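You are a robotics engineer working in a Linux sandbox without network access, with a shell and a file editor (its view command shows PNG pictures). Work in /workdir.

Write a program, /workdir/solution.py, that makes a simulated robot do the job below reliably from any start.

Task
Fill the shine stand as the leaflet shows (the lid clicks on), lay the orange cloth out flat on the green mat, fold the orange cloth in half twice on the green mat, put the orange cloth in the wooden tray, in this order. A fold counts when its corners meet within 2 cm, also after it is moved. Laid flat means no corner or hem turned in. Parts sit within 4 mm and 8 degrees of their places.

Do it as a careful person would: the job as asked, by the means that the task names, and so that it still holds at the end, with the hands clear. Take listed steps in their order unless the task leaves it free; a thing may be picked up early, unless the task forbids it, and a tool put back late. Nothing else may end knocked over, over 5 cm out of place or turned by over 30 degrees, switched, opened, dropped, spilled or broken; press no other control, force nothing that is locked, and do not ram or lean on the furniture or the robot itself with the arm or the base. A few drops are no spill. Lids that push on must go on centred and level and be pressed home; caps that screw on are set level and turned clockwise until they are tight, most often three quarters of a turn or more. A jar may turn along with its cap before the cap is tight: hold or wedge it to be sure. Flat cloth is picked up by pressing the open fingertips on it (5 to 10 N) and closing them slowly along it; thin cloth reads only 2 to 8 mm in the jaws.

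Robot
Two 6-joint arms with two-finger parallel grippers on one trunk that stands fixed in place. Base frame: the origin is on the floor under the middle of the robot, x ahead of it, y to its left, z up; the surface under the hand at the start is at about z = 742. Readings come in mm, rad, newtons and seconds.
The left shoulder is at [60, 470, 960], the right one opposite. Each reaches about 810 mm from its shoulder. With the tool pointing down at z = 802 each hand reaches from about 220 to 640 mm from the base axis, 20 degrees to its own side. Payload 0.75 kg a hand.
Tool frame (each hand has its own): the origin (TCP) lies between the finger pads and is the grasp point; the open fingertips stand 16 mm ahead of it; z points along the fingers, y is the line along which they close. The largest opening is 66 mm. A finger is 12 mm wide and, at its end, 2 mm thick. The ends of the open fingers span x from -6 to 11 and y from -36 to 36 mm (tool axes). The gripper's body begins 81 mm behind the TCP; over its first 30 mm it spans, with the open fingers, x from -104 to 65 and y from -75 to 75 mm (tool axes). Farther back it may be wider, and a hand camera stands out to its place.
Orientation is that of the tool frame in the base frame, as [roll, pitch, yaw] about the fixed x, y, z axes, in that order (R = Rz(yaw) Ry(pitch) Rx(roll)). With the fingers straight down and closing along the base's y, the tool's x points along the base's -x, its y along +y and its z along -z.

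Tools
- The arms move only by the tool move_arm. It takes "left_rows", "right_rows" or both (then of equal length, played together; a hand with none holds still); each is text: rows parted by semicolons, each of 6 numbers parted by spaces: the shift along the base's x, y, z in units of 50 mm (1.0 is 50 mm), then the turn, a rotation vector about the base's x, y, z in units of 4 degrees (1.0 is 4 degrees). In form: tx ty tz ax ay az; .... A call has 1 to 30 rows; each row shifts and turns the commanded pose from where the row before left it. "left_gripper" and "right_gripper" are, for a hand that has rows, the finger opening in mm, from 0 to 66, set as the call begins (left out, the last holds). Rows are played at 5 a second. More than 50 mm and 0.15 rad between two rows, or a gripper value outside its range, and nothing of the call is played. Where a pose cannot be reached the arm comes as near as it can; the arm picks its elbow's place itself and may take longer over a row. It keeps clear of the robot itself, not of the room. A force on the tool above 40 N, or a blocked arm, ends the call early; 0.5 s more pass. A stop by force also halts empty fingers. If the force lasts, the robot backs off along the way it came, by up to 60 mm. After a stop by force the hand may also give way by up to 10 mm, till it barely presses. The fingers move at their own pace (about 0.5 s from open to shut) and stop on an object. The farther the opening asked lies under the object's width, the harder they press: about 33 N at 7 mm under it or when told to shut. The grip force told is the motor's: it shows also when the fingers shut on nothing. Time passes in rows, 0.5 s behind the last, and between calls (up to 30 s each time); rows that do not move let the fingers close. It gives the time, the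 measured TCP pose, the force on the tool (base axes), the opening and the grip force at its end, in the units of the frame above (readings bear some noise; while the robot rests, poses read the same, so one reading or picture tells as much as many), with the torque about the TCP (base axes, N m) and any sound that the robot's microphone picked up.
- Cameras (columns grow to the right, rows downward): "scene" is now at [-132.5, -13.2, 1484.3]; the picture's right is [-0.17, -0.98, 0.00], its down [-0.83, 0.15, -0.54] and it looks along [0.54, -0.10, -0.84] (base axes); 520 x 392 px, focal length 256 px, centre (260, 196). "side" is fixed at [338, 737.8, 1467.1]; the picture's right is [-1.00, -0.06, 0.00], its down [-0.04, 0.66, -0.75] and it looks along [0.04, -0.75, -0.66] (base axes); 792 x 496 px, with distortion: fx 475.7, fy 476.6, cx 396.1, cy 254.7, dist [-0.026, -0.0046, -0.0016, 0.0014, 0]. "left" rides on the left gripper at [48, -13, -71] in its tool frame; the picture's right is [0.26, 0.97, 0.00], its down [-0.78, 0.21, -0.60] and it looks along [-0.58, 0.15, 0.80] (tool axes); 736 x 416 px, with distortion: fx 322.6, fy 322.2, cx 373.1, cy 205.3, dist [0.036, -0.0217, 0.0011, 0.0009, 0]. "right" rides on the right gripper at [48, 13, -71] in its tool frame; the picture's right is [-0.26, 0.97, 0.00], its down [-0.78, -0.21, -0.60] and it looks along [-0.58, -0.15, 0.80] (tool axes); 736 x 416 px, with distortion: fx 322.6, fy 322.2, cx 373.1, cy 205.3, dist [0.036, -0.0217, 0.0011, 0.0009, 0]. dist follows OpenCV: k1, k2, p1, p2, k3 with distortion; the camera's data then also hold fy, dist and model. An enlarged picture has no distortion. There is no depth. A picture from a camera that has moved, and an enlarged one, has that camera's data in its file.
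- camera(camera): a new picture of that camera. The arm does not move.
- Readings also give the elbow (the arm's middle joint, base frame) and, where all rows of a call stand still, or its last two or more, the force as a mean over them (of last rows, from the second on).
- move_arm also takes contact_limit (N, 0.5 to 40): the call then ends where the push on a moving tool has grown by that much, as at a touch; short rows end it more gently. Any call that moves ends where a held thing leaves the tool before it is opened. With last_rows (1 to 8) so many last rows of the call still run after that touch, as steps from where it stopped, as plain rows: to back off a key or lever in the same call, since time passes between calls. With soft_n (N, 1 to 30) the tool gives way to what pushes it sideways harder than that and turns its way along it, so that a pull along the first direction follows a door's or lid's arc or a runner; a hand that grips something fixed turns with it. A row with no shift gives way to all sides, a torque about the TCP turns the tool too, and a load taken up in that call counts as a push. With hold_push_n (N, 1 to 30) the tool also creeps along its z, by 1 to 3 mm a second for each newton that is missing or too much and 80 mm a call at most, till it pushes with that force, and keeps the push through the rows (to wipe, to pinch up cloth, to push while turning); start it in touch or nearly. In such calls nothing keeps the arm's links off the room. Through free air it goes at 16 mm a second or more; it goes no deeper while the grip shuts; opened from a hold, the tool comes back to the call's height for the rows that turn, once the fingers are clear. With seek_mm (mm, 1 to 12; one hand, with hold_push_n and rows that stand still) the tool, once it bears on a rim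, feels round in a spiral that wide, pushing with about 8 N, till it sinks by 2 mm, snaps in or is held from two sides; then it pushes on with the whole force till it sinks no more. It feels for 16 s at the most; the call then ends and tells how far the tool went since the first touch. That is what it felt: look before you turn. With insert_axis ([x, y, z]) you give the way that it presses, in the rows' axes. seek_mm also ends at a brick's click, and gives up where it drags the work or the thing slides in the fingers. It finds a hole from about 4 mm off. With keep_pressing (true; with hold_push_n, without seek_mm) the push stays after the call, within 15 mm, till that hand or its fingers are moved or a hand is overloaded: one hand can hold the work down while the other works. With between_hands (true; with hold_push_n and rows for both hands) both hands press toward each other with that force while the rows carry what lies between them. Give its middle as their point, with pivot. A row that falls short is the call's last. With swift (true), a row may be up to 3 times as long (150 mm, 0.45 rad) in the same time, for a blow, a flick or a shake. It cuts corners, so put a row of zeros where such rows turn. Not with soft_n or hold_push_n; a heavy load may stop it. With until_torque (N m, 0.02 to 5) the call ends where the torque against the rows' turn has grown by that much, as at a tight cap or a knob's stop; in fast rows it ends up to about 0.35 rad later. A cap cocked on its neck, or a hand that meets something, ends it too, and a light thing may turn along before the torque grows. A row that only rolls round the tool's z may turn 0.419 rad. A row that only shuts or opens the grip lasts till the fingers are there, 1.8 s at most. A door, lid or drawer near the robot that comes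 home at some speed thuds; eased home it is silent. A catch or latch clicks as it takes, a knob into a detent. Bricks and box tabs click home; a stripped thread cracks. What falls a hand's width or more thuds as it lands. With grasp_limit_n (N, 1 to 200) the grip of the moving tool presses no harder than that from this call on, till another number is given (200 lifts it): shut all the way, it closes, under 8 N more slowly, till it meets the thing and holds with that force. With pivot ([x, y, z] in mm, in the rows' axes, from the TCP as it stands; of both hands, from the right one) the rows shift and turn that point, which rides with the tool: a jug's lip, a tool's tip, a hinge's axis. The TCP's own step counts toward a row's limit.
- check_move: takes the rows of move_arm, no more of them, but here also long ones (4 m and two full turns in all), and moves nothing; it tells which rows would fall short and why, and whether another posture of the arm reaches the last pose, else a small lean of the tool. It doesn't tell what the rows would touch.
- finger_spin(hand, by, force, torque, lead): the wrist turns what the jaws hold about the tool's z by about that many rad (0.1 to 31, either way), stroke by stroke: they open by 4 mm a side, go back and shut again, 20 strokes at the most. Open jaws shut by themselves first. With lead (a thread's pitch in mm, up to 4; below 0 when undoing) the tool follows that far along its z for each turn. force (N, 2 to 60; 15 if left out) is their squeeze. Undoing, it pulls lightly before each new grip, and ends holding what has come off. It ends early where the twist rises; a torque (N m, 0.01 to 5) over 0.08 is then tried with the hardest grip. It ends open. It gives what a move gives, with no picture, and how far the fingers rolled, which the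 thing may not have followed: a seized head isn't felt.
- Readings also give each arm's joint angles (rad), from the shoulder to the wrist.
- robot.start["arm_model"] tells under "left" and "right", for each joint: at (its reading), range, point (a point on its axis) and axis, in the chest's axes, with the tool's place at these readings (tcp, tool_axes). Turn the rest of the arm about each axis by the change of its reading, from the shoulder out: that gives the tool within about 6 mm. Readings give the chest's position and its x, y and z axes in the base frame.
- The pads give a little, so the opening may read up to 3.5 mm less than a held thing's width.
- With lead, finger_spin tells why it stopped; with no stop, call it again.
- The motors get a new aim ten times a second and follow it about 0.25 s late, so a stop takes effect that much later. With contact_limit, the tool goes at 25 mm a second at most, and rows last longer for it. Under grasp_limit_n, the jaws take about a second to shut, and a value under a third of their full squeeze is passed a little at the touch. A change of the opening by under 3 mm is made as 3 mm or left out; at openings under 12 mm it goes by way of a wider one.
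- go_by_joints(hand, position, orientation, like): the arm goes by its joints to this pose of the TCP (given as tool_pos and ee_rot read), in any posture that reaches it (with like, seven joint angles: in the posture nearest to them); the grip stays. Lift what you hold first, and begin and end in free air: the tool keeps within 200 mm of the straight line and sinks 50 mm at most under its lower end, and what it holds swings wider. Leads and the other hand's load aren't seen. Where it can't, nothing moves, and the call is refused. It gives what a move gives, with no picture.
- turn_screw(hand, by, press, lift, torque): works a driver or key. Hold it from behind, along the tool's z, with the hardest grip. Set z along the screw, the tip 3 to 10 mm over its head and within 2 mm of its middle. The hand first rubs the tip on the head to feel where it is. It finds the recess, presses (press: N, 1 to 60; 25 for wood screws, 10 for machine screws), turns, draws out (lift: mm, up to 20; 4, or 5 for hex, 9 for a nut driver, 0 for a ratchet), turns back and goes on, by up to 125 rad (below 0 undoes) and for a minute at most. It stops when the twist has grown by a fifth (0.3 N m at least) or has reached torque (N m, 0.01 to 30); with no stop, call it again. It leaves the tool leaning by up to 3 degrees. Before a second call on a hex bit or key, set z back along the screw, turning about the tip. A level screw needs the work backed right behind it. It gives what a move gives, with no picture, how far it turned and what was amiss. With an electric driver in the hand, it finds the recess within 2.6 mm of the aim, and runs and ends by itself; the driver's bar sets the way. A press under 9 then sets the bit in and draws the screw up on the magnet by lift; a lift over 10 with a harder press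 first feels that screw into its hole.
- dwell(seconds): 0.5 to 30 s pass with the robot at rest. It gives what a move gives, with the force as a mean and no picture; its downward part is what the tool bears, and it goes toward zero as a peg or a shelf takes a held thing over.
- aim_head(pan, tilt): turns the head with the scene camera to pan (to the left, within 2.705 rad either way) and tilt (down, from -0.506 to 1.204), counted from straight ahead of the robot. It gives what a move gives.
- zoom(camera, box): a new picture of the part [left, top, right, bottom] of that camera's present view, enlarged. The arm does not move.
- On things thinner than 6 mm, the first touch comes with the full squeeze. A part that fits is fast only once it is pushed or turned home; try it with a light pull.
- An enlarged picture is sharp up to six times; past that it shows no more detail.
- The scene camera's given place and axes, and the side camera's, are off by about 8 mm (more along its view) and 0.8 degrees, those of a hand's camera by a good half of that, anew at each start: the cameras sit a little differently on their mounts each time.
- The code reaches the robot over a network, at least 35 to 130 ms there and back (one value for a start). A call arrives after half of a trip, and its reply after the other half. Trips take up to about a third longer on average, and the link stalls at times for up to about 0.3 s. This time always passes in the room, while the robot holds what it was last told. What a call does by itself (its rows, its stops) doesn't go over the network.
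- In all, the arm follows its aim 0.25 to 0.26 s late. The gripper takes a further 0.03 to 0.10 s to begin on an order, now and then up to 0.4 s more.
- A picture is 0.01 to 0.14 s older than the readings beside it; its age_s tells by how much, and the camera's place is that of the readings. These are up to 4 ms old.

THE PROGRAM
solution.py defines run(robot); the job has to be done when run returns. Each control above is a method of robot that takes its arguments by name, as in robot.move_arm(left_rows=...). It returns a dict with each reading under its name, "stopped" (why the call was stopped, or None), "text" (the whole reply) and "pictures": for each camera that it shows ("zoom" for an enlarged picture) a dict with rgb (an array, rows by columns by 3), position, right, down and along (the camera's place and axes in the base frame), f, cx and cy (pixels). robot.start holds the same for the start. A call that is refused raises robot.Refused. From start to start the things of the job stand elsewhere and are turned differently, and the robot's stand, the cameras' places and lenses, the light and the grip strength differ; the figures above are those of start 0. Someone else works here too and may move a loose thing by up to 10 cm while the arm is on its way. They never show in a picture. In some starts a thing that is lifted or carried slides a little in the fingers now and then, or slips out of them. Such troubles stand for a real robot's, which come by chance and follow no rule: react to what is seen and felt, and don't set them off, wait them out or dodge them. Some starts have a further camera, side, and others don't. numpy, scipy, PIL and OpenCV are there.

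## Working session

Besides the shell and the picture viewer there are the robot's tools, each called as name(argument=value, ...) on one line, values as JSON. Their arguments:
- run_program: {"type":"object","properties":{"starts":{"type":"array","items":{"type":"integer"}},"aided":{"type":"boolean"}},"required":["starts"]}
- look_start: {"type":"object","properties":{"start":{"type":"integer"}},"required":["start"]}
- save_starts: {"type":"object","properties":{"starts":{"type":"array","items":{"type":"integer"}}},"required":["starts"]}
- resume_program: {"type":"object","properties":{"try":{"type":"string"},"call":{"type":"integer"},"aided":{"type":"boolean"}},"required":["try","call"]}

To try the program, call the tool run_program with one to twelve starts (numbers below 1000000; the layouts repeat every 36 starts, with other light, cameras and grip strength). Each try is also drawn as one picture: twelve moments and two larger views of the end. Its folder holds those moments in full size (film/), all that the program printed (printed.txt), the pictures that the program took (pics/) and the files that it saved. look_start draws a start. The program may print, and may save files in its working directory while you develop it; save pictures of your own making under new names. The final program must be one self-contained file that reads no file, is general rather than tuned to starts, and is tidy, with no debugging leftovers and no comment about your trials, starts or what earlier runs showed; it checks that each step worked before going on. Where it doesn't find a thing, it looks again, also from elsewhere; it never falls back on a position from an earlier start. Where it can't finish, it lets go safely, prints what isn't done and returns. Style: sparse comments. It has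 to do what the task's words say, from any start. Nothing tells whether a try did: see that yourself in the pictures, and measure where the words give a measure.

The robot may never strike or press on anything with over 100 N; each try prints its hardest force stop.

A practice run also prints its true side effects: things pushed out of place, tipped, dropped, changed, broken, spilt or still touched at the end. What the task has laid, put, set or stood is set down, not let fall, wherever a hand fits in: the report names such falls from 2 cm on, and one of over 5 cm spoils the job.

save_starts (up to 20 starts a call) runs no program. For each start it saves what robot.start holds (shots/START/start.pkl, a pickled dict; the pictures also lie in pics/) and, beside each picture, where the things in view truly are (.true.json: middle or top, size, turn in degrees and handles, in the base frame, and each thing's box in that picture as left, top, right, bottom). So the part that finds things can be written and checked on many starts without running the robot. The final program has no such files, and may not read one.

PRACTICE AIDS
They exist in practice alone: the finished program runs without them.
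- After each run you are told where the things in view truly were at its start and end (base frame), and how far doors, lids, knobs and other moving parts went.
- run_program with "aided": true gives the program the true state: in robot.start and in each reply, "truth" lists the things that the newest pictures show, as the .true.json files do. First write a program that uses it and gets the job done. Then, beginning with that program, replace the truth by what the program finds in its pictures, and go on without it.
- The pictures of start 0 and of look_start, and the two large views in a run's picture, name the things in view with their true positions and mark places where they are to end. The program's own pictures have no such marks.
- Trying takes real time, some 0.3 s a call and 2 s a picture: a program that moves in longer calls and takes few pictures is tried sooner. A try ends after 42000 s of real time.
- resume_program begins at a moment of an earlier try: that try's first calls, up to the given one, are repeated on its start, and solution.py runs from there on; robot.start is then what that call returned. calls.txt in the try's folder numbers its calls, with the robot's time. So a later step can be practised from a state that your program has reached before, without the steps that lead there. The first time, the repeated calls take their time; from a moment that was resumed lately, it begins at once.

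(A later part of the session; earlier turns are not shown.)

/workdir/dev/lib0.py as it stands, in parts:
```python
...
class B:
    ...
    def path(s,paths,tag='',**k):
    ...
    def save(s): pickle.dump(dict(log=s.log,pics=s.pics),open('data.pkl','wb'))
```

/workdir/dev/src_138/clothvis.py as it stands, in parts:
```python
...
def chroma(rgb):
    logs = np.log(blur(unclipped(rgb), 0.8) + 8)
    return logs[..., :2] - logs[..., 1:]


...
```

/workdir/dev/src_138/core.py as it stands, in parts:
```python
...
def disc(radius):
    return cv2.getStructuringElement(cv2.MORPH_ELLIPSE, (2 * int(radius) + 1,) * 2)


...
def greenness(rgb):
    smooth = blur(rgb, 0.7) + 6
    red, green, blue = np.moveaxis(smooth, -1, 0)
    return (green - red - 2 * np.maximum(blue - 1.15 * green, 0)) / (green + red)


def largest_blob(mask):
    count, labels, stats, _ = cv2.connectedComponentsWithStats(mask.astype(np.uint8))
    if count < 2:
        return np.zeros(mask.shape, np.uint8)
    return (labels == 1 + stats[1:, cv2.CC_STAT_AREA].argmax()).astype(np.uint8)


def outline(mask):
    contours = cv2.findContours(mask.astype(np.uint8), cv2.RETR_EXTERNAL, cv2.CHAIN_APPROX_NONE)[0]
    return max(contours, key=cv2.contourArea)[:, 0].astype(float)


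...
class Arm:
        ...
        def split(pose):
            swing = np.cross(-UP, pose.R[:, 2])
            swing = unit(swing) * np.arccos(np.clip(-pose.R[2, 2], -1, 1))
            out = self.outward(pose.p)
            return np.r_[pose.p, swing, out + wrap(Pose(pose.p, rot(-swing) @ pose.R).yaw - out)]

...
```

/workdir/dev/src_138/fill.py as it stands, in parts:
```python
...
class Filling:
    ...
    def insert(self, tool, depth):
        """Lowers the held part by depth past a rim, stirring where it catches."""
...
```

View /workdir/tmp/v1.png

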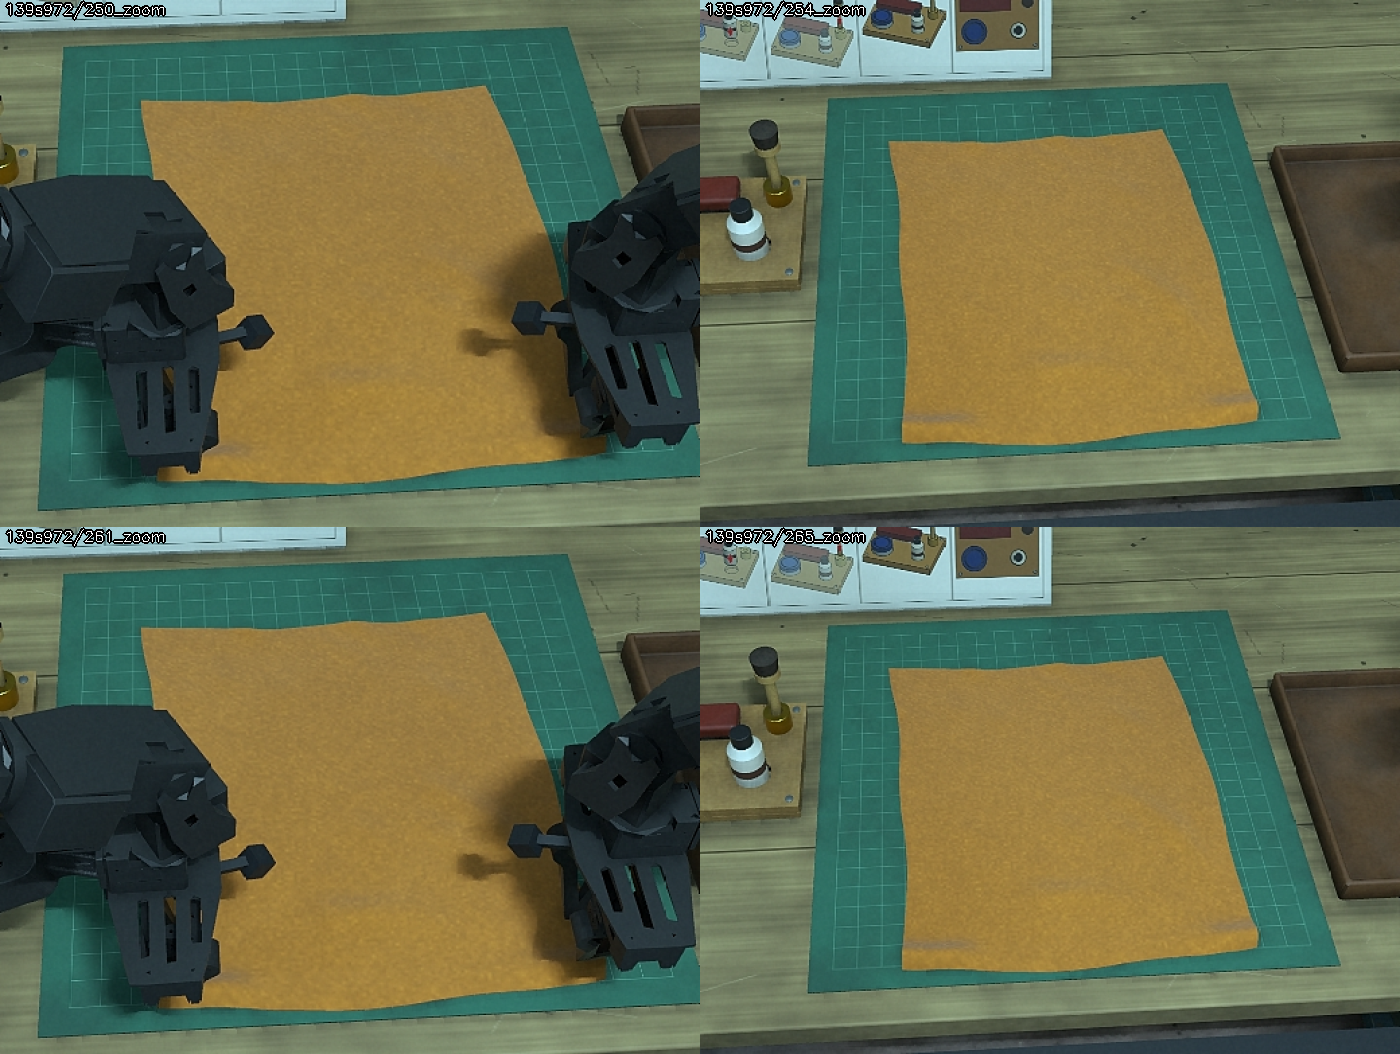

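View /workdir/tmp/v2.png

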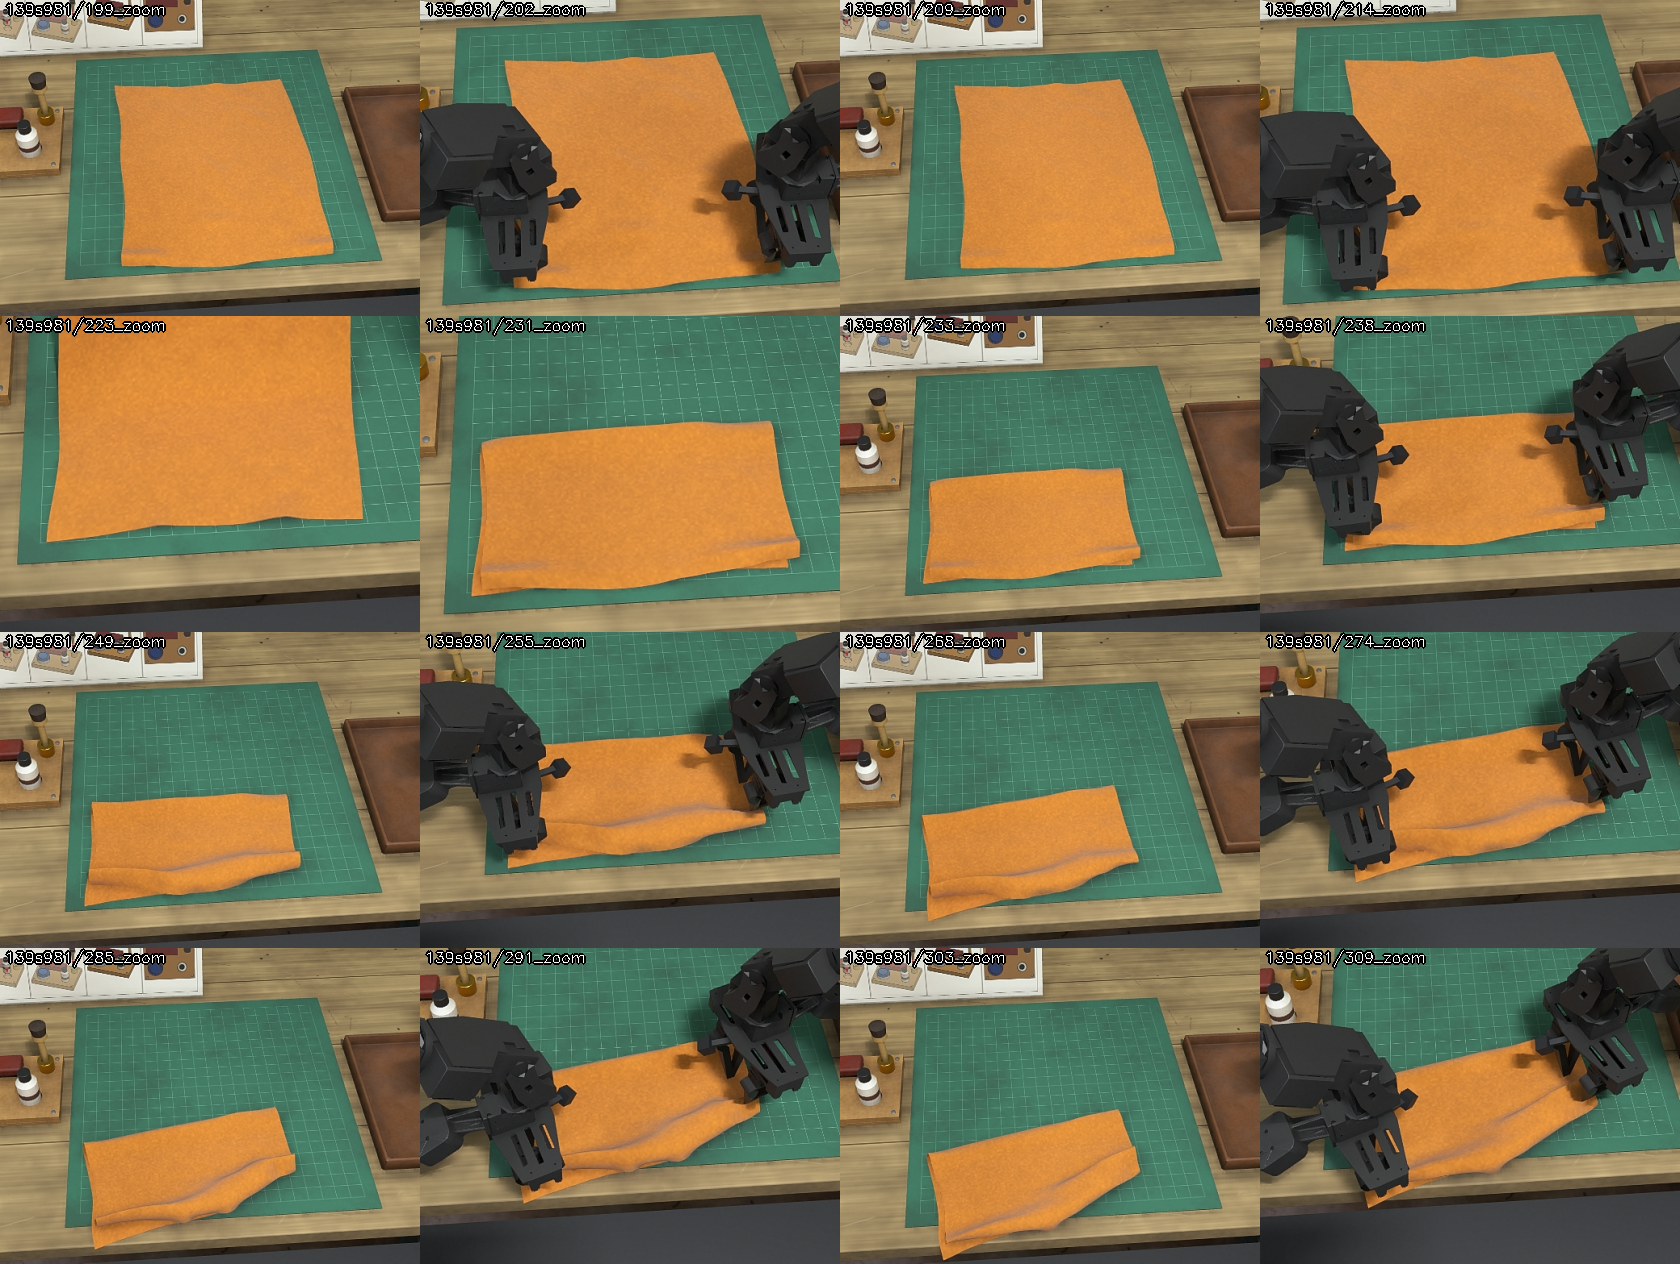

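```bash
cd /workdir; ls dev | tail -n +100; cat dev/full_cloth.py | head -60
```

```text
stub_drop.py
stub_drop2.py
stub_jam.py
stub_lid.py
stub_lid2.py
stub_lid3.py
stub_peek.py
stub_spread.py
stub_topple.py
stub_topple2.py
sum.sh
survey017.py
t_br.py
t_cal.py
t_col.py
t_dim.py
t_dim2.py
t_f.py
t_f1.py
t_k.py
t_low.py
t_pair.py
t_s.py
trace.py
tray016.py
vis.py
import sys; sys.path.insert(0,'/workdir/src')
from cloth import *
V={}
def run(robot):
    P.update(V.get(start_no(),{}))
    try:
        rig,mat=begin(robot); virtual_stand(mat); rig.obstacles=VS; f=Folding(rig,mat); f.fold(); f.put_away(); log('DONE')
    except Trouble as e: log('TROUBLE',e); let_go(rig)
    away(rig)
```

```bash
cd /workdir && cat src/devlib.py; cat src/clear.py; ls runs | grep -i "13[1-6]"; cat dev/stub_952*.py 2>/dev/null | head -80
```

```text
import os,pickle,time,sys
from core import *
np.set_printoptions(precision=1,suppress=True,linewidth=190)
class Proxy:
    "records every call, for offline work"
    def __init__(s,robot): s._r=robot; s.start=robot.start; s.Refused=robot.Refused; s.calls=[]; s.truth={t['name']:t for t in robot.start.get('truth',[])}
    def __getattr__(s,n):
        f=getattr(s._r,n)
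        def g(**k):
            try: r=f(**k)
            except s.Refused as e: log('REFUSED',len(s.calls),n,e); raise
            s.calls.append((n,k,r))
            if r.get('pictures'): s.truth.update({t['name']:t for t in r.get('truth',[])})
            if r['stopped']: log('STOPPED',len(s.calls),r['stopped'])
            if not r.get('pictures'):
                for l in r['text'].split('\n'):
                    if not l.startswith(('t:','left_','right_','left joints','right joints','chest','head pan','stops so far')) and l.strip() and l!=r['stopped']: log('TEXT',len(s.calls),l[:200])
            return r
        return g
_f=None
def log(*a,**k):
    global _f
    if _f is None: _f=open('log.txt','w')
    print(*a,file=_f,flush=True,**k)
def save_state(rig,name,**extra):
    r=rig.robot; rig.robot=None
    pickle.dump((rig,extra),open(name+'.pkl','wb')); rig.robot=r; log('state',name,'at call',len(r.calls))
def load_state(robot,path):
    rig,extra=pickle.load(open(path,'rb')); rig.robot=robot; rig.snaps=0; return rig,extra
def cloth_truth(rig,mat,tag=''):
    v=rig.head_view(mat.p-[25,0,0],310); t=rig.robot.truth['orange cloth']; c=np.array(t['own_corners'])
    log(tag,len(rig.robot.calls),'cloth',(c-at_height(mat.p,0)).astype(int).tolist(),t['lies_open'],t['top_z'],'sides',norm(c-np.roll(c,-1,0)))
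    return c
def peek(rig,p,r=150):
    if 'side' not in SIDE: return
    v=SIDE['side']; c=v.project(p); h=r*v.scale(p)*np.array([1,.63])
    rig.robot.zoom(camera='side',box=[float(x) for x in np.r_[c-h,c+h]])
SIDE={}
def side_init(rig):
    try: SIDE['side']=View(rig.robot.camera(camera='side')['pictures']['side'])
    except Exception as e: log('no side',e)
S6=[1,1,1,57,57,57]
def st(rig,tag,*arms):
    log(tag,len(rig.robot.calls),*['%s %.1f %.1f %.1f F%d %d %d o%.1f'%(a.side[0],*a.aim.twist_to(a.pose)[:3],*a.force.round(),a.opening) for a in arms or rig.arms])
def begin(robot):
    from calib import find_mat,calibrate_hands
    robot=Proxy(robot); rig=Rig(robot); path='/workdir/cache/%d.pkl'%start_no()
    if os.path.exists(path):
        old,ex=pickle.load(open(path,'rb')); mat,tm=ex['mat'],ex['true_mat']; rig.head=old.head
        for a,b in zip(rig.arms,old.arms): a.calibration=b.calibration; a.lead=b.lead
        for arm in rig.arms: rig.jump(arm,arm.home)
        rig.take(robot.aim_head(pan=-0.06,tilt=0.88)); rig.take(robot.dwell(seconds=.5))
        from calib import fit_grid
        rig.head=rig.head.placed(fit_grid(rig.head_view(mat.p-[25,0,0],310),mat,(8,4,2))[0].pose)
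    else:
        for arm in rig.arms: rig.jump(arm,arm.home)
        mat=find_mat(rig); tm=np.array(robot.truth['green mat']['top'])
        calibrate_hands(rig,mat); rig.park(); save_state(rig,'cal',mat=mat,true_mat=tm)
    from calib import recentre
    mat=recentre(rig,mat); side_init(rig); TM.append(tm)
    return rig,mat
TM=[]
def resume(robot,path):
    rig,ex=load_state(Proxy(robot),'/workdir/runs/'+path+'.pkl'); TM.append(ex['true_mat']); side_init(rig); return rig,ex['mat']
def checkpoint(rig,mat,name): save_state(rig,name,mat=mat,true_mat=TM[0])
def start_no(): return int(os.getcwd().split('start')[-1].split('_')[0])
def ctruth(rig,tag=''):
    t=rig.robot.truth.get('orange cloth')
    if not t or not TM: return
    c=np.array(t['own_corners'])-TM[0]
    log(tag,len(rig.robot.calls),'TRUE',c.astype(int).tolist(),t['lies_open'],t['top_z'],'sides',norm(c-np.roll(c,-1,0)))
    return c
NAMES={'wax tin':'small wax tin','tin lid':'blue tin lid','bottle':'white lotion bottle','dauber':'dauber','brush':'red shine brush'}
def ptruth(rig,mat,kind,pose):
    t=rig.robot.truth.get(NAMES[kind.name])
    if not t or not TM: return ''
    return 'TRUE %.1f %.1f %.1f t%d'%(*(mat.apply(np.array(t['centre'])-TM[0])-pose.apply([0,0,kind.height/2])),t['tilt'])
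KEPT=[]
def keep(name,*a):
    KEPT.append(name); pickle.dump(a,open('k%02d %s.pkl'%(len(KEPT),name),'wb'))

_play=Rig.play
def _checked(self,paths,**k):
    from clear import hand_points,Solid
    from scipy.spatial import cKDTree
    P=hand_points(40); B=Solid(Pose([-120,0,0]),(300,700),0,870); n=len(next(iter(paths.values()))); gap=body=stand=999
    for i in list(range(0,n,2))+[n-1]:
        a,b=[(paths[x][i] if x in paths else x.aim).apply(P) for x in self.arms]
        gap=min(gap,cKDTree(a).query(b[::2],distance_upper_bound=60)[0].min()); body=min(body,B.distance(a).min(),B.distance(b).min())
        if VS or self.obstacles: stand=min(stand,*[S.distance(np.r_[a,b]).min() for S in VS or self.obstacles])
    for a,ps in paths.items():
        q4=min(abs(a.joints_for(p)[4]) for p in ps); sp=max(norm(p.p-p.R[:,2]*HAND-a.shoulder-a.calibration[12:]) for p in ps)
        if q4<.2 or sp>598: log('TEXT sing',len(self.robot.calls),a.side,'q4 %.2f span %.0f'%(q4,sp),[(f.function,f.lineno) for f in __import__('inspect').stack() if f.function not in('go','carry','move','_checked','settle')][:2])
    if gap<1 or body<0 or stand<20: log('TEXT close',len(self.robot.calls),'gap %.0f body %.0f stand %.0f'%(gap,body,stand))
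    return _play(self,paths,**k)
Rig.play=_checked
def spread(c,n):
    if c is None: return ''
    d=c[:,None]-c[None]
    if n==1: d=np.array([c[3]-c[0],c[2]-c[1]])
    return 'xy %.0f 3d %.0f'%(norm(d[...,:2]).max(),norm(d).max())+(' %s'%d.astype(int).tolist() if n==1 else '')
def snap(rig,name,point,radius):
    v=rig.head_view(point,radius); cv2.imwrite('v_%s.png'%name,v.rgb[...,::-1]); return v
def sidesnap(rig,name,p,r):
    if 'side' not in SIDE: return
    v=SIDE['side']; c=v.project(p); h=r*v.scale(p)*np.array([1,.63])
    cv2.imwrite('v_%s.png'%name,rig.robot.zoom(camera='side',box=[float(x) for x in np.r_[c-h,c+h]])['pictures']['zoom']['rgb'][...,::-1])

def true_corners(f): return f.mat.apply(np.array(f.rig.robot.truth['orange cloth']['own_corners'])-TM[0])
def I(v): return str(np.round(v).astype(int).tolist()).replace(' ','')
def note(f,name,shape,F,pts=()):
    cv2.imwrite('v_%s.png'%name,shape.view.rgb[...,::-1]); c=true_corners(f); keep(name,shape.view,f.mat,F,c)
    log('NOTE',name,'FL,FR,NR,NL',I(F.local(c)),'seen',I(F.local(pts)[:,:2]) if len(pts) else '')

VS=[]
def virtual_stand(mat):
    from things import BOTTLE_POCKET,BUSH,TIN_POCKET,SLOT
    from clear import Solid,post
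    S=mat@Pose([25.5,325,0])
    VS[:]=[Solid(S,(65,90),0,758),post(S.apply([*BOTTLE_POCKET,0]),16,818),post(S.apply([*BUSH,0]),13,854),post(S.apply([*TIN_POCKET,0]),27,782),Solid(S@Pose([*SLOT,0]),(17,55),0,780)]
def again(f,step,s):
    from cloth import Mishap
    for k in range(3):
        try: return step(s)
        except Mishap as e:
            log('TROUBLE',step.__name__,e)
            if 'pinch' not in str(e) and 'moved' not in str(e): raise
            f.rig.move({a:[a.aim.shifted(-UP*15*(a.opening<15))] for a in f.rig.arms},step=10)
            f.rig.move({a:[a.aim.shifted(UP*110)] for a in f.rig.arms},grip=40,step=15); f.rig.park(); s=f.see()
    raise Trouble('gave up')

def away(rig):
    "fewer things in view at the end"
    rig.robot.aim_head(pan=-2.6,tilt=-.4)
    if min(a.opening for a in rig.arms)>15: rig.move({a:[a.tool(a.shoulder+[420,0,330],0,1.5)] for a in rig.arms})
Arm.cocked=False; Rig.obstacles=[]

def report(f,step,s):
    name=dict(spread='flat0',flatten='flat',fold_once='fold1',fold_again='fold2',stow='tray').get(step,step); c=true_corners(f)
    note(f,name,s,f.place if name=='fold2' else f.mat)
    if 'flat' in name: log('RESULT flat',f.rig.robot.truth['orange cloth']['lies_open'],I(norm(c-np.roll(c,-1,0))))
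    if name=='fold1': log('RESULT f1',spread(c,1))
    if name=='fold2': log('RESULT f2',spread(c,2),I(f.place.local(c)))
    if name=='pat': log('RESULT pat',spread(c,2))
    if name=='face': log('RESULT face',spread(c,2))
    if name=='tray': log('RESULT stow',spread(c,2),I(f.mat.local(c)))
    else: checkpoint(f.rig,f.mat,name)
from core import *

# ---------------------------------------------------------------- clearance

class Solid:
    """An upright box with rounded upright edges, from the table to top; a cylinder if half is zero."""

    def __init__(self, pose, half, radius, top):
        self.pose, self.half, self.radius, self.top = pose, np.array(half, float), radius, top

    def covers(self, point):
        return box_distance(self.pose.local(point), self.half, self.radius) < 0

    def distance(self, points):
        side = box_distance(self.pose.local(points), self.half, self.radius)
        above = points[:, 2] - self.top
        return np.where((side > 0) & (above > 0), np.hypot(side, above), np.maximum(side, above))


def post(point, radius, top):
    return Solid(Pose(point), (0, 0), radius, top)


def block(low, high, pitch=14.0):
    axes = [np.linspace(a, b, int(np.ceil(abs(b - a) / pitch)) + 1) for a, b in zip(low, high)]
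    return np.stack(np.meshgrid(*axes), -1).reshape(-1, 3)


HAND_BODY = [block((-38, -76, -112), (32, 76, -78)), block((-110, -24, -160), (-38, 24, -81)),
             block((30, -30, -90), (64, 30, -56)), block((-40, -38, -230), (36, 38, -112), 24)]


def hand_pieces(opening):
    """The hand as convex clouds of points in the tool's frame."""
    finger = np.concatenate([block((-5 - 0.32 * back, opening / 2, 16 - back),
                                   (10 + 0.28 * back, opening / 2 + min(2.5 + 0.57 * back, 42), 16 - back), 7)
                             for back in (0, 4, 9, 16, 25, 36, 49, 64, 80)])
    return [finger, finger * [1, -1, 1]] + HAND_BODY


def hand_points(opening):
    return np.concatenate(hand_pieces(opening))


def hide(view, points):
    cv2.fillConvexPoly(view.hidden, cv2.convexHull(np.int32(np.clip(view.project(points), -9999, 9999))), 1)


def covered(view, clouds):
    view = copy.deepcopy(view)
    for points in clouds:
        hide(view, points)
    return view


def hide_arm(view, arm):
    """Marks what the arm covers in a picture from the head."""
    shoulder, elbow, wrist = (block(point - 35, point + 35, 70) + arm.calibration[12:]
                              for point in arm.chain(arm.joints + arm.calibration[:6])[1][1:4])
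    links = [np.r_[shoulder, elbow], np.r_[elbow, wrist]]
    for points in links + [arm.pose.apply(piece) for piece in hand_pieces(arm.opening)]:
        hide(view, points)


def clearance(pose, solids, points):
    points = pose.apply(points)
    return min([solid.distance(points).min() for solid in solids], default=999.0)
131_start952
132_start941
133_start952
134_start941
134_start948
134_start952
135_start952
136_start952
```

```bash
cd /workdir && sed -n 118,150p src/core.py; cat src/calib.py | sed -n 1,125p; ls -d runs/*/ | sed 's/_start.*//' | uniq -c | tail -32
```

```text
        return Pose(self.p, self.R @ rot_z(angle))

    def moved(self, twist):
        return Pose(self.p + twist[:3], rot(twist[3:6]) @ self.R)

    def twist_to(self, other):
        return np.r_[other.p - self.p, rotvec(other.R @ self.R.T)]

    @property
    def yaw(self):
        return heading(self.R[:, 1]) - np.pi / 2


class Trouble(Exception):
    """A step that could not be done."""


# ---------------------------------------------------------------- pictures

class View:
    """A picture with the camera that took it."""

    def __init__(self, picture):
        self.rgb = picture["rgb"]
        u, _, v = np.linalg.svd(np.c_[picture["right"], picture["down"], picture["along"]])
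        self.pose = Pose(picture["position"], u @ v)
        self.focal = np.array([picture["f"], picture.get("fy", picture["f"])])
        self.centre = np.array([picture["cx"], picture["cy"]]) - 0.5
        self.dist = np.array(picture.get("dist", np.zeros(5)), float)
        self.size = np.array(self.rgb.shape[1::-1])
        self.hidden = np.zeros(self.rgb.shape[:2], np.uint8)

    def placed(self, pose):
from core import *
from devlib import *

# ---------------------------------------------------------------- calibration on the mat

MAT_HALF, GRID_PITCH, GRID_HALF = 220.0, 20.0, 200.0
# Outline of the fully open finger on the tool's +y side: tip, inner edge, outer edge.
FINGER_EDGES = [((7.5, 32.95, 16.28), (0.8, 32.88, 16.19), 6),
                ((-3.0, 33.32, 12.3), (-23.95, 39.18, -45.4), 14),
                ((13.51, 66.91, -28.37), (10.1, 36.56, 9.4), 14)]


def misfit(view, points, pixels, normals):
    return ((view.project(points) - pixels) * normals).sum(1)


def match_grid(view, mat, reach):
    """Finds the mat's printed lines within reach mm of where the view expects them."""
    lines = np.arange(-GRID_HALF, GRID_HALF + 1, GRID_PITCH)
    a, b = (v.ravel() for v in np.meshgrid(lines, np.r_[lines[:-1] + 6, lines[:-1] + 14]))
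    points = mat.apply(np.r_[np.c_[a, b, 0 * a], np.c_[b, a, 0 * a]])
    tangents = np.repeat([mat.R[:, 1], mat.R[:, 0]], len(a), 0)
    pixels, normals = view.across(points, tangents)
    scale = np.abs(misfit(view, points + np.cross(tangents, UP), pixels, normals))
    green = cv2.morphologyEx((greenness(view.rgb) > 0.12).astype(np.uint8), cv2.MORPH_CLOSE, disc(2))
    light = np.log(view.rgb[..., :2].sum(2, dtype=np.float32) + 10)
    ridges = (blur(light, 0.8) - blur(light, 2.2)) * cv2.erode(green, disc(3))
    offsets = np.arange(-30, 30.1, 0.5)
    scores = profiles(ridges, pixels, normals, offsets, (-3, -1.5, 0, 1.5, 3))
    scores[np.abs(offsets) > np.maximum(scale * reach, 1.6)[:, None]] = 0
    shift, height = peaks(scores, offsets)
    keep = (height > 0.015) & (scale > 0.4) & view.inside(pixels, 4) & (view.pose.local(points)[:, 2] > 20)
    return points[keep], (pixels + shift[:, None] * normals)[keep], normals[keep]


def fit_grid(view, mat, reaches):
    """The view moved to where the grid puts it, and the matches; None where they disagree."""
    for reach in reaches:
        found = match_grid(view, mat, reach)
        if len(found[0]) < 50:
            return None
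        fit = solve(lambda x: np.r_[misfit(view.moved(x), *found), 0.02 * x / POSE_SCALE], np.zeros(6),
                    POSE_SCALE, loss="cauchy", f_scale=max(0.4, reach / 3))
        view = view.moved(fit.x)
    close = np.abs(misfit(view, *found)) < 0.8
    return (view, [column[close] for column in found]) if close.mean() > 0.75 else None


def green_square(view):
    mask = largest_blob(cv2.morphologyEx((greenness(view.rgb) > 0.17).astype(np.uint8), cv2.MORPH_CLOSE, disc(2)))
    if not mask.any():
        return None
    centre, size, angle = cv2.minAreaRect(view.on_level(outline(mask), MAT_Z)[:, :2].astype(np.float32))
    if np.abs(np.array(size) / (2 * MAT_HALF) - 1).max() > 0.12:
        return None
    return Pose(at_height(centre, MAT_Z), rot_z(wrap(np.radians(angle), np.pi / 2)))


def find_mat(rig):
    """Finds the mat and corrects the head camera's pose on it."""
    for pan, tilt in ((-0.06, 0.88), (-0.15, 0.8), (0.1, 0.95), (-0.4, 0.88), (0.4, 0.88)):
        rig.take(rig.robot.aim_head(pan=pan, tilt=tilt))
        rig.take(rig.robot.dwell(seconds=0.5))
        rig.head = View(rig.robot.camera(camera="scene")["pictures"]["scene"])
        rough = green_square(rig.head)
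        if rough is None:
            continue
        view = rig.head_view(rough.p - [25, 0, 0], 310)
        mat = green_square(view) or rough
        points, tangents = rectangle(np.zeros(3), MAT_HALF - 0.5, MAT_HALF - 0.5, 40)
        points, tangents = mat.apply(points), tangents @ mat.R.T
        for reach in (20, 5):
            pixels, normals = view.across(points, tangents)
            offsets = np.arange(-reach, reach + 0.1, 0.5)
            slopes = -np.gradient(profiles(greenness(view.rgb), pixels, normals, offsets), axis=1)
            shift, height = peaks(slopes, offsets)
            keep = (height > 0.015) & view.inside(pixels, 3)
            found = points[keep], (pixels + shift[:, None] * normals)[keep], normals[keep]
            view = view.moved(solve(lambda x: np.r_[misfit(view.moved(x), *found), 0.02 * x / POSE_SCALE],
                                    np.zeros(6), POSE_SCALE, loss="cauchy").x)
        fit = fit_grid(view, mat, (5, 2))
        if fit:
            rig.head = rig.head.placed(fit[0].pose)
            return mat
    raise Trouble("the green mat was not found")


def align_by_colour(arm, shots, fingers, head, mat):
    """A rough calibration, under which the hand sees green where the head camera does."""
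    patches = []
    for q, view in shots:
        small = cv2.resize(view.rgb, None, fx=0.125, fy=0.125, interpolation=cv2.INTER_AREA)
        coloured = np.ptp(small, axis=2) > 0.2 * small.max(2) + 6
        rows, columns = np.nonzero(cv2.erode(coloured.astype(np.uint8), np.ones((3, 3))))
        if len(rows):
            pixels = np.c_[columns, rows] * 8 + 3.5
            spots = mat.local(view.placed(arm.camera(q, arm.calibration)).on_level(pixels, MAT_Z))
            near = (np.abs(spots[:, :2]) < MAT_HALF + np.array([40, 110])).all(1)
            patches.append((q, view.rays(pixels)[near] @ view.pose.R, greenness(small)[rows, columns][near]))

    def residuals(x):
        parts = [3 * x / CALIBRATION_SPREAD, misfit(shots[0][1].placed(arm.mount(x)), *fingers) / 2]
        for q, rays, seen in patches:
            if len(seen) > 50:
                camera = arm.camera(q, x)
                error = sample(reference, head.project(meet_level(camera.p, rays @ camera.R.T, MAT_Z))) - seen
                parts.append((error - np.median(error)) / 0.1)
        return np.concatenate(parts)

    for width in (24, 10, 4):
        reference = blur(greenness(head.rgb), width * head.scale(mat.p))
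        arm.calibration = solve(residuals, arm.calibration, CALIBRATION_SPREAD, max_nfev=12).x


def finger_edges(opening):
    points, tangents = join(segment(*edge) for edge in FINGER_EDGES)
    points = points + [0, opening / 2 - 33, 0]
    return np.r_[points, points * [1, -1, 1]], np.r_[tangents, tangents * [-1, 1, -1]]


def finger_mask(view, opening):
    """The part of a hand's picture that its fingers cover; the view is given in the tool's frame."""
    mask = np.zeros(view.rgb.shape[:2], np.uint8)
    for side in (1, -1):
        tip, inner, outer = view.project((np.array([edge[:2] for edge in FINGER_EDGES]) + [0, opening / 2 - 33, 0])
      1 runs/109
     10 runs/110
     12 runs/111
     12 runs/112
     12 runs/113
     12 runs/114
     12 runs/115
     12 runs/116
     12 runs/117
     12 runs/118
     12 runs/119
      1 runs/120
      1 runs/121
      1 runs/122
     12 runs/123
      1 runs/124
      1 runs/125
      1 runs/126
      1 runs/127
      8 runs/128
     12 runs/129
     12 runs/130
      1 runs/131
      1 runs/132
      1 runs/133
      3 runs/134
      1 runs/135
      1 runs/136
      8 runs/137
     12 runs/138
     12 runs/139
     12 runs/140
```

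```bash
cd /workdir && cat > dev/t_cast.py <<'E'
import sys,glob,os,json; sys.path.insert(0,'/workdir/src')
from clothvis import *
seen={}
for d in sorted(glob.glob('runs/*_start*')):
    s=int(d.split('start')[1].split('_')[0]); 
    z=sorted(glob.glob(d+'/pics/*_zoom.png')); sc=sorted(glob.glob(d+'/pics/*_scene.png'))
    if not z or not sc or int(os.path.basename(z[0])[:3])>25: continue
    seen[s]=(z[0],sc[-1])
rows=[]
for s,(z,sc) in seen.items():
    rgb=cv2.imread(z)[...,::-1]; t=chroma(rgb); g=greenness(rgb)
    m=largest_blob(g>0.25); m=cv2.erode(m,disc(2))>0
    if m.sum()<2000: m=largest_blob(g>0.15); m=cv2.erode(m,disc(2))>0
    hull=cv2.fillConvexPoly(np.zeros(m.shape,np.uint8),cv2.convexHull(np.int32(outline(m))),1)
    mt=np.median(t[m],0)
    c=cv2.erode(largest_blob((hull>0)&(t[...,0]>mt[0]+0.9)),disc(3))>0
    if c.sum()<300: continue
    ct=np.median(t[c],0); lo=np.percentile(t[c][:,0],2)
    S=cv2.imread(sc)[...,::-1]; h,w=S.shape[:2]; body=np.median(chroma(S)[int(h*.8):int(h*.9),int(w*.4):int(w*.6)].reshape(-1,2),0)
    rows.append([s,*mt,*ct,lo,*body,*np.median(rgb[m],0),*np.median(rgb[c],0)])
R=np.array(rows); np.save('tmp/cast.npy',R); np.set_printoptions(precision=2,suppress=True,linewidth=200)
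print(len(R)); print('s mat_r mat_g cloth_r cloth_g cloth_lo body_r body_g matRGB clothRGB')
o=R[np.argsort(R[:,3])]; print(o[:8]); print(o[-6:])
o=R[np.argsort(R[:,1])]; print(o[:4]); print(o[-6:])
print('frac', np.percentile((R[:,6]-R[:,1])/(R[:,3]-R[:,1]),[0,5,50,95,100]))
E
python3 dev/t_cast.py
```

```text
180
s mat_r mat_g cloth_r cloth_g cloth_lo body_r body_g matRGB clothRGB
[[972.    -0.76   0.1    0.22   0.65   0.17  -0.24  -0.1   46.   107.    96.   156.   124.    61.  ]
 [877.    -0.61   0.15   0.34   0.65   0.32  -0.1   -0.06  67.   130.   111.   215.   151.    73.  ]
 [ 35.    -0.61   0.14   0.36   0.7    0.32  -0.1   -0.07  56.   111.    95.   187.   128.    60.  ]
 [839.    -0.6    0.11   0.36   0.63   0.33  -0.08  -0.1   65.   124.   110.   205.   140.    70.  ]
 [831.    -0.61   0.1    0.36   0.67   0.32  -0.1   -0.1   52.   102.    91.   178.   121.    59.  ]
 [853.    -0.59   0.12   0.37   0.63   0.33  -0.08  -0.09  64.   121.   106.   208.   142.    71.  ]
 [970.    -0.57   0.13   0.37   0.64   0.34  -0.05  -0.08  75.   139.   121.   232.   158.    80.  ]
 [880.    -0.59   0.16   0.37   0.66   0.33  -0.09  -0.05  61.   118.   100.   199.   135.    65.  ]]
[[840.    -0.42   0.23   0.53   0.78   0.5    0.08   0.02  70.   111.    86.   230.   132.    56.  ]
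 [932.    -0.41   0.24   0.53   0.77   0.51   0.09   0.03  70.   110.    85.   229.   131.    56.  ]
 [958.    -0.41   0.28   0.53   0.84   0.51   0.09   0.07  68.   108.    79.   221.   126.    49.  ]
 [942.    -0.42   0.28   0.54   0.85   0.51   0.08   0.07  60.    96.    70.   200.   114.    44.  ]
 [868.    -0.42   0.27   0.54   0.83   0.5    0.08   0.07  62.    98.    72.   200.   113.    44.  ]
 [721.    -0.4    0.29   0.58   0.88   0.52   0.1    0.09  84.   130.    95.   254.   148.    57.  ]]
[[972.    -0.76   0.1    0.22   0.65   0.17  -0.24  -0.1   46.   107.    96.   156.   124.    61.  ]
 [ 35.    -0.61   0.14   0.36   0.7    0.32  -0.1   -0.07  56.   111.    95.   187.   128.    60.  ]
 [831.    -0.61   0.1    0.36   0.67   0.32  -0.1   -0.1   52.   102.    91.   178.   121.    59.  ]
 [877.    -0.61   0.15   0.34   0.65   0.32  -0.1   -0.06  67.   130.   111.   215.   151.    73.  ]]
[[849.    -0.42   0.29   0.52   0.87   0.5    0.09   0.08  68.   108.    79.   217.   125.    47.  ]
 [912.    -0.41   0.27   0.51   0.82   0.49   0.09   0.06  74.   117.    87.   236.   138.    56.  ]
 [958.    -0.41   0.28   0.53   0.84   0.51   0.09   0.07  68.   108.    79.   221.   126.    49.  ]
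 [932.    -0.41   0.24   0.53   0.77   0.51   0.09   0.03  70.   110.    85.   229.   131.    56.  ]
 [254.    -0.4    0.28   0.53   0.83   0.5    0.11   0.07  78.   122.    90.   237.   136.    55.  ]
 [721.    -0.4    0.29   0.58   0.88   0.52   0.1    0.09  84.   130.    95.   254.   148.    57.  ]]
frac [0.51 0.52 0.53 0.55 0.56]
```

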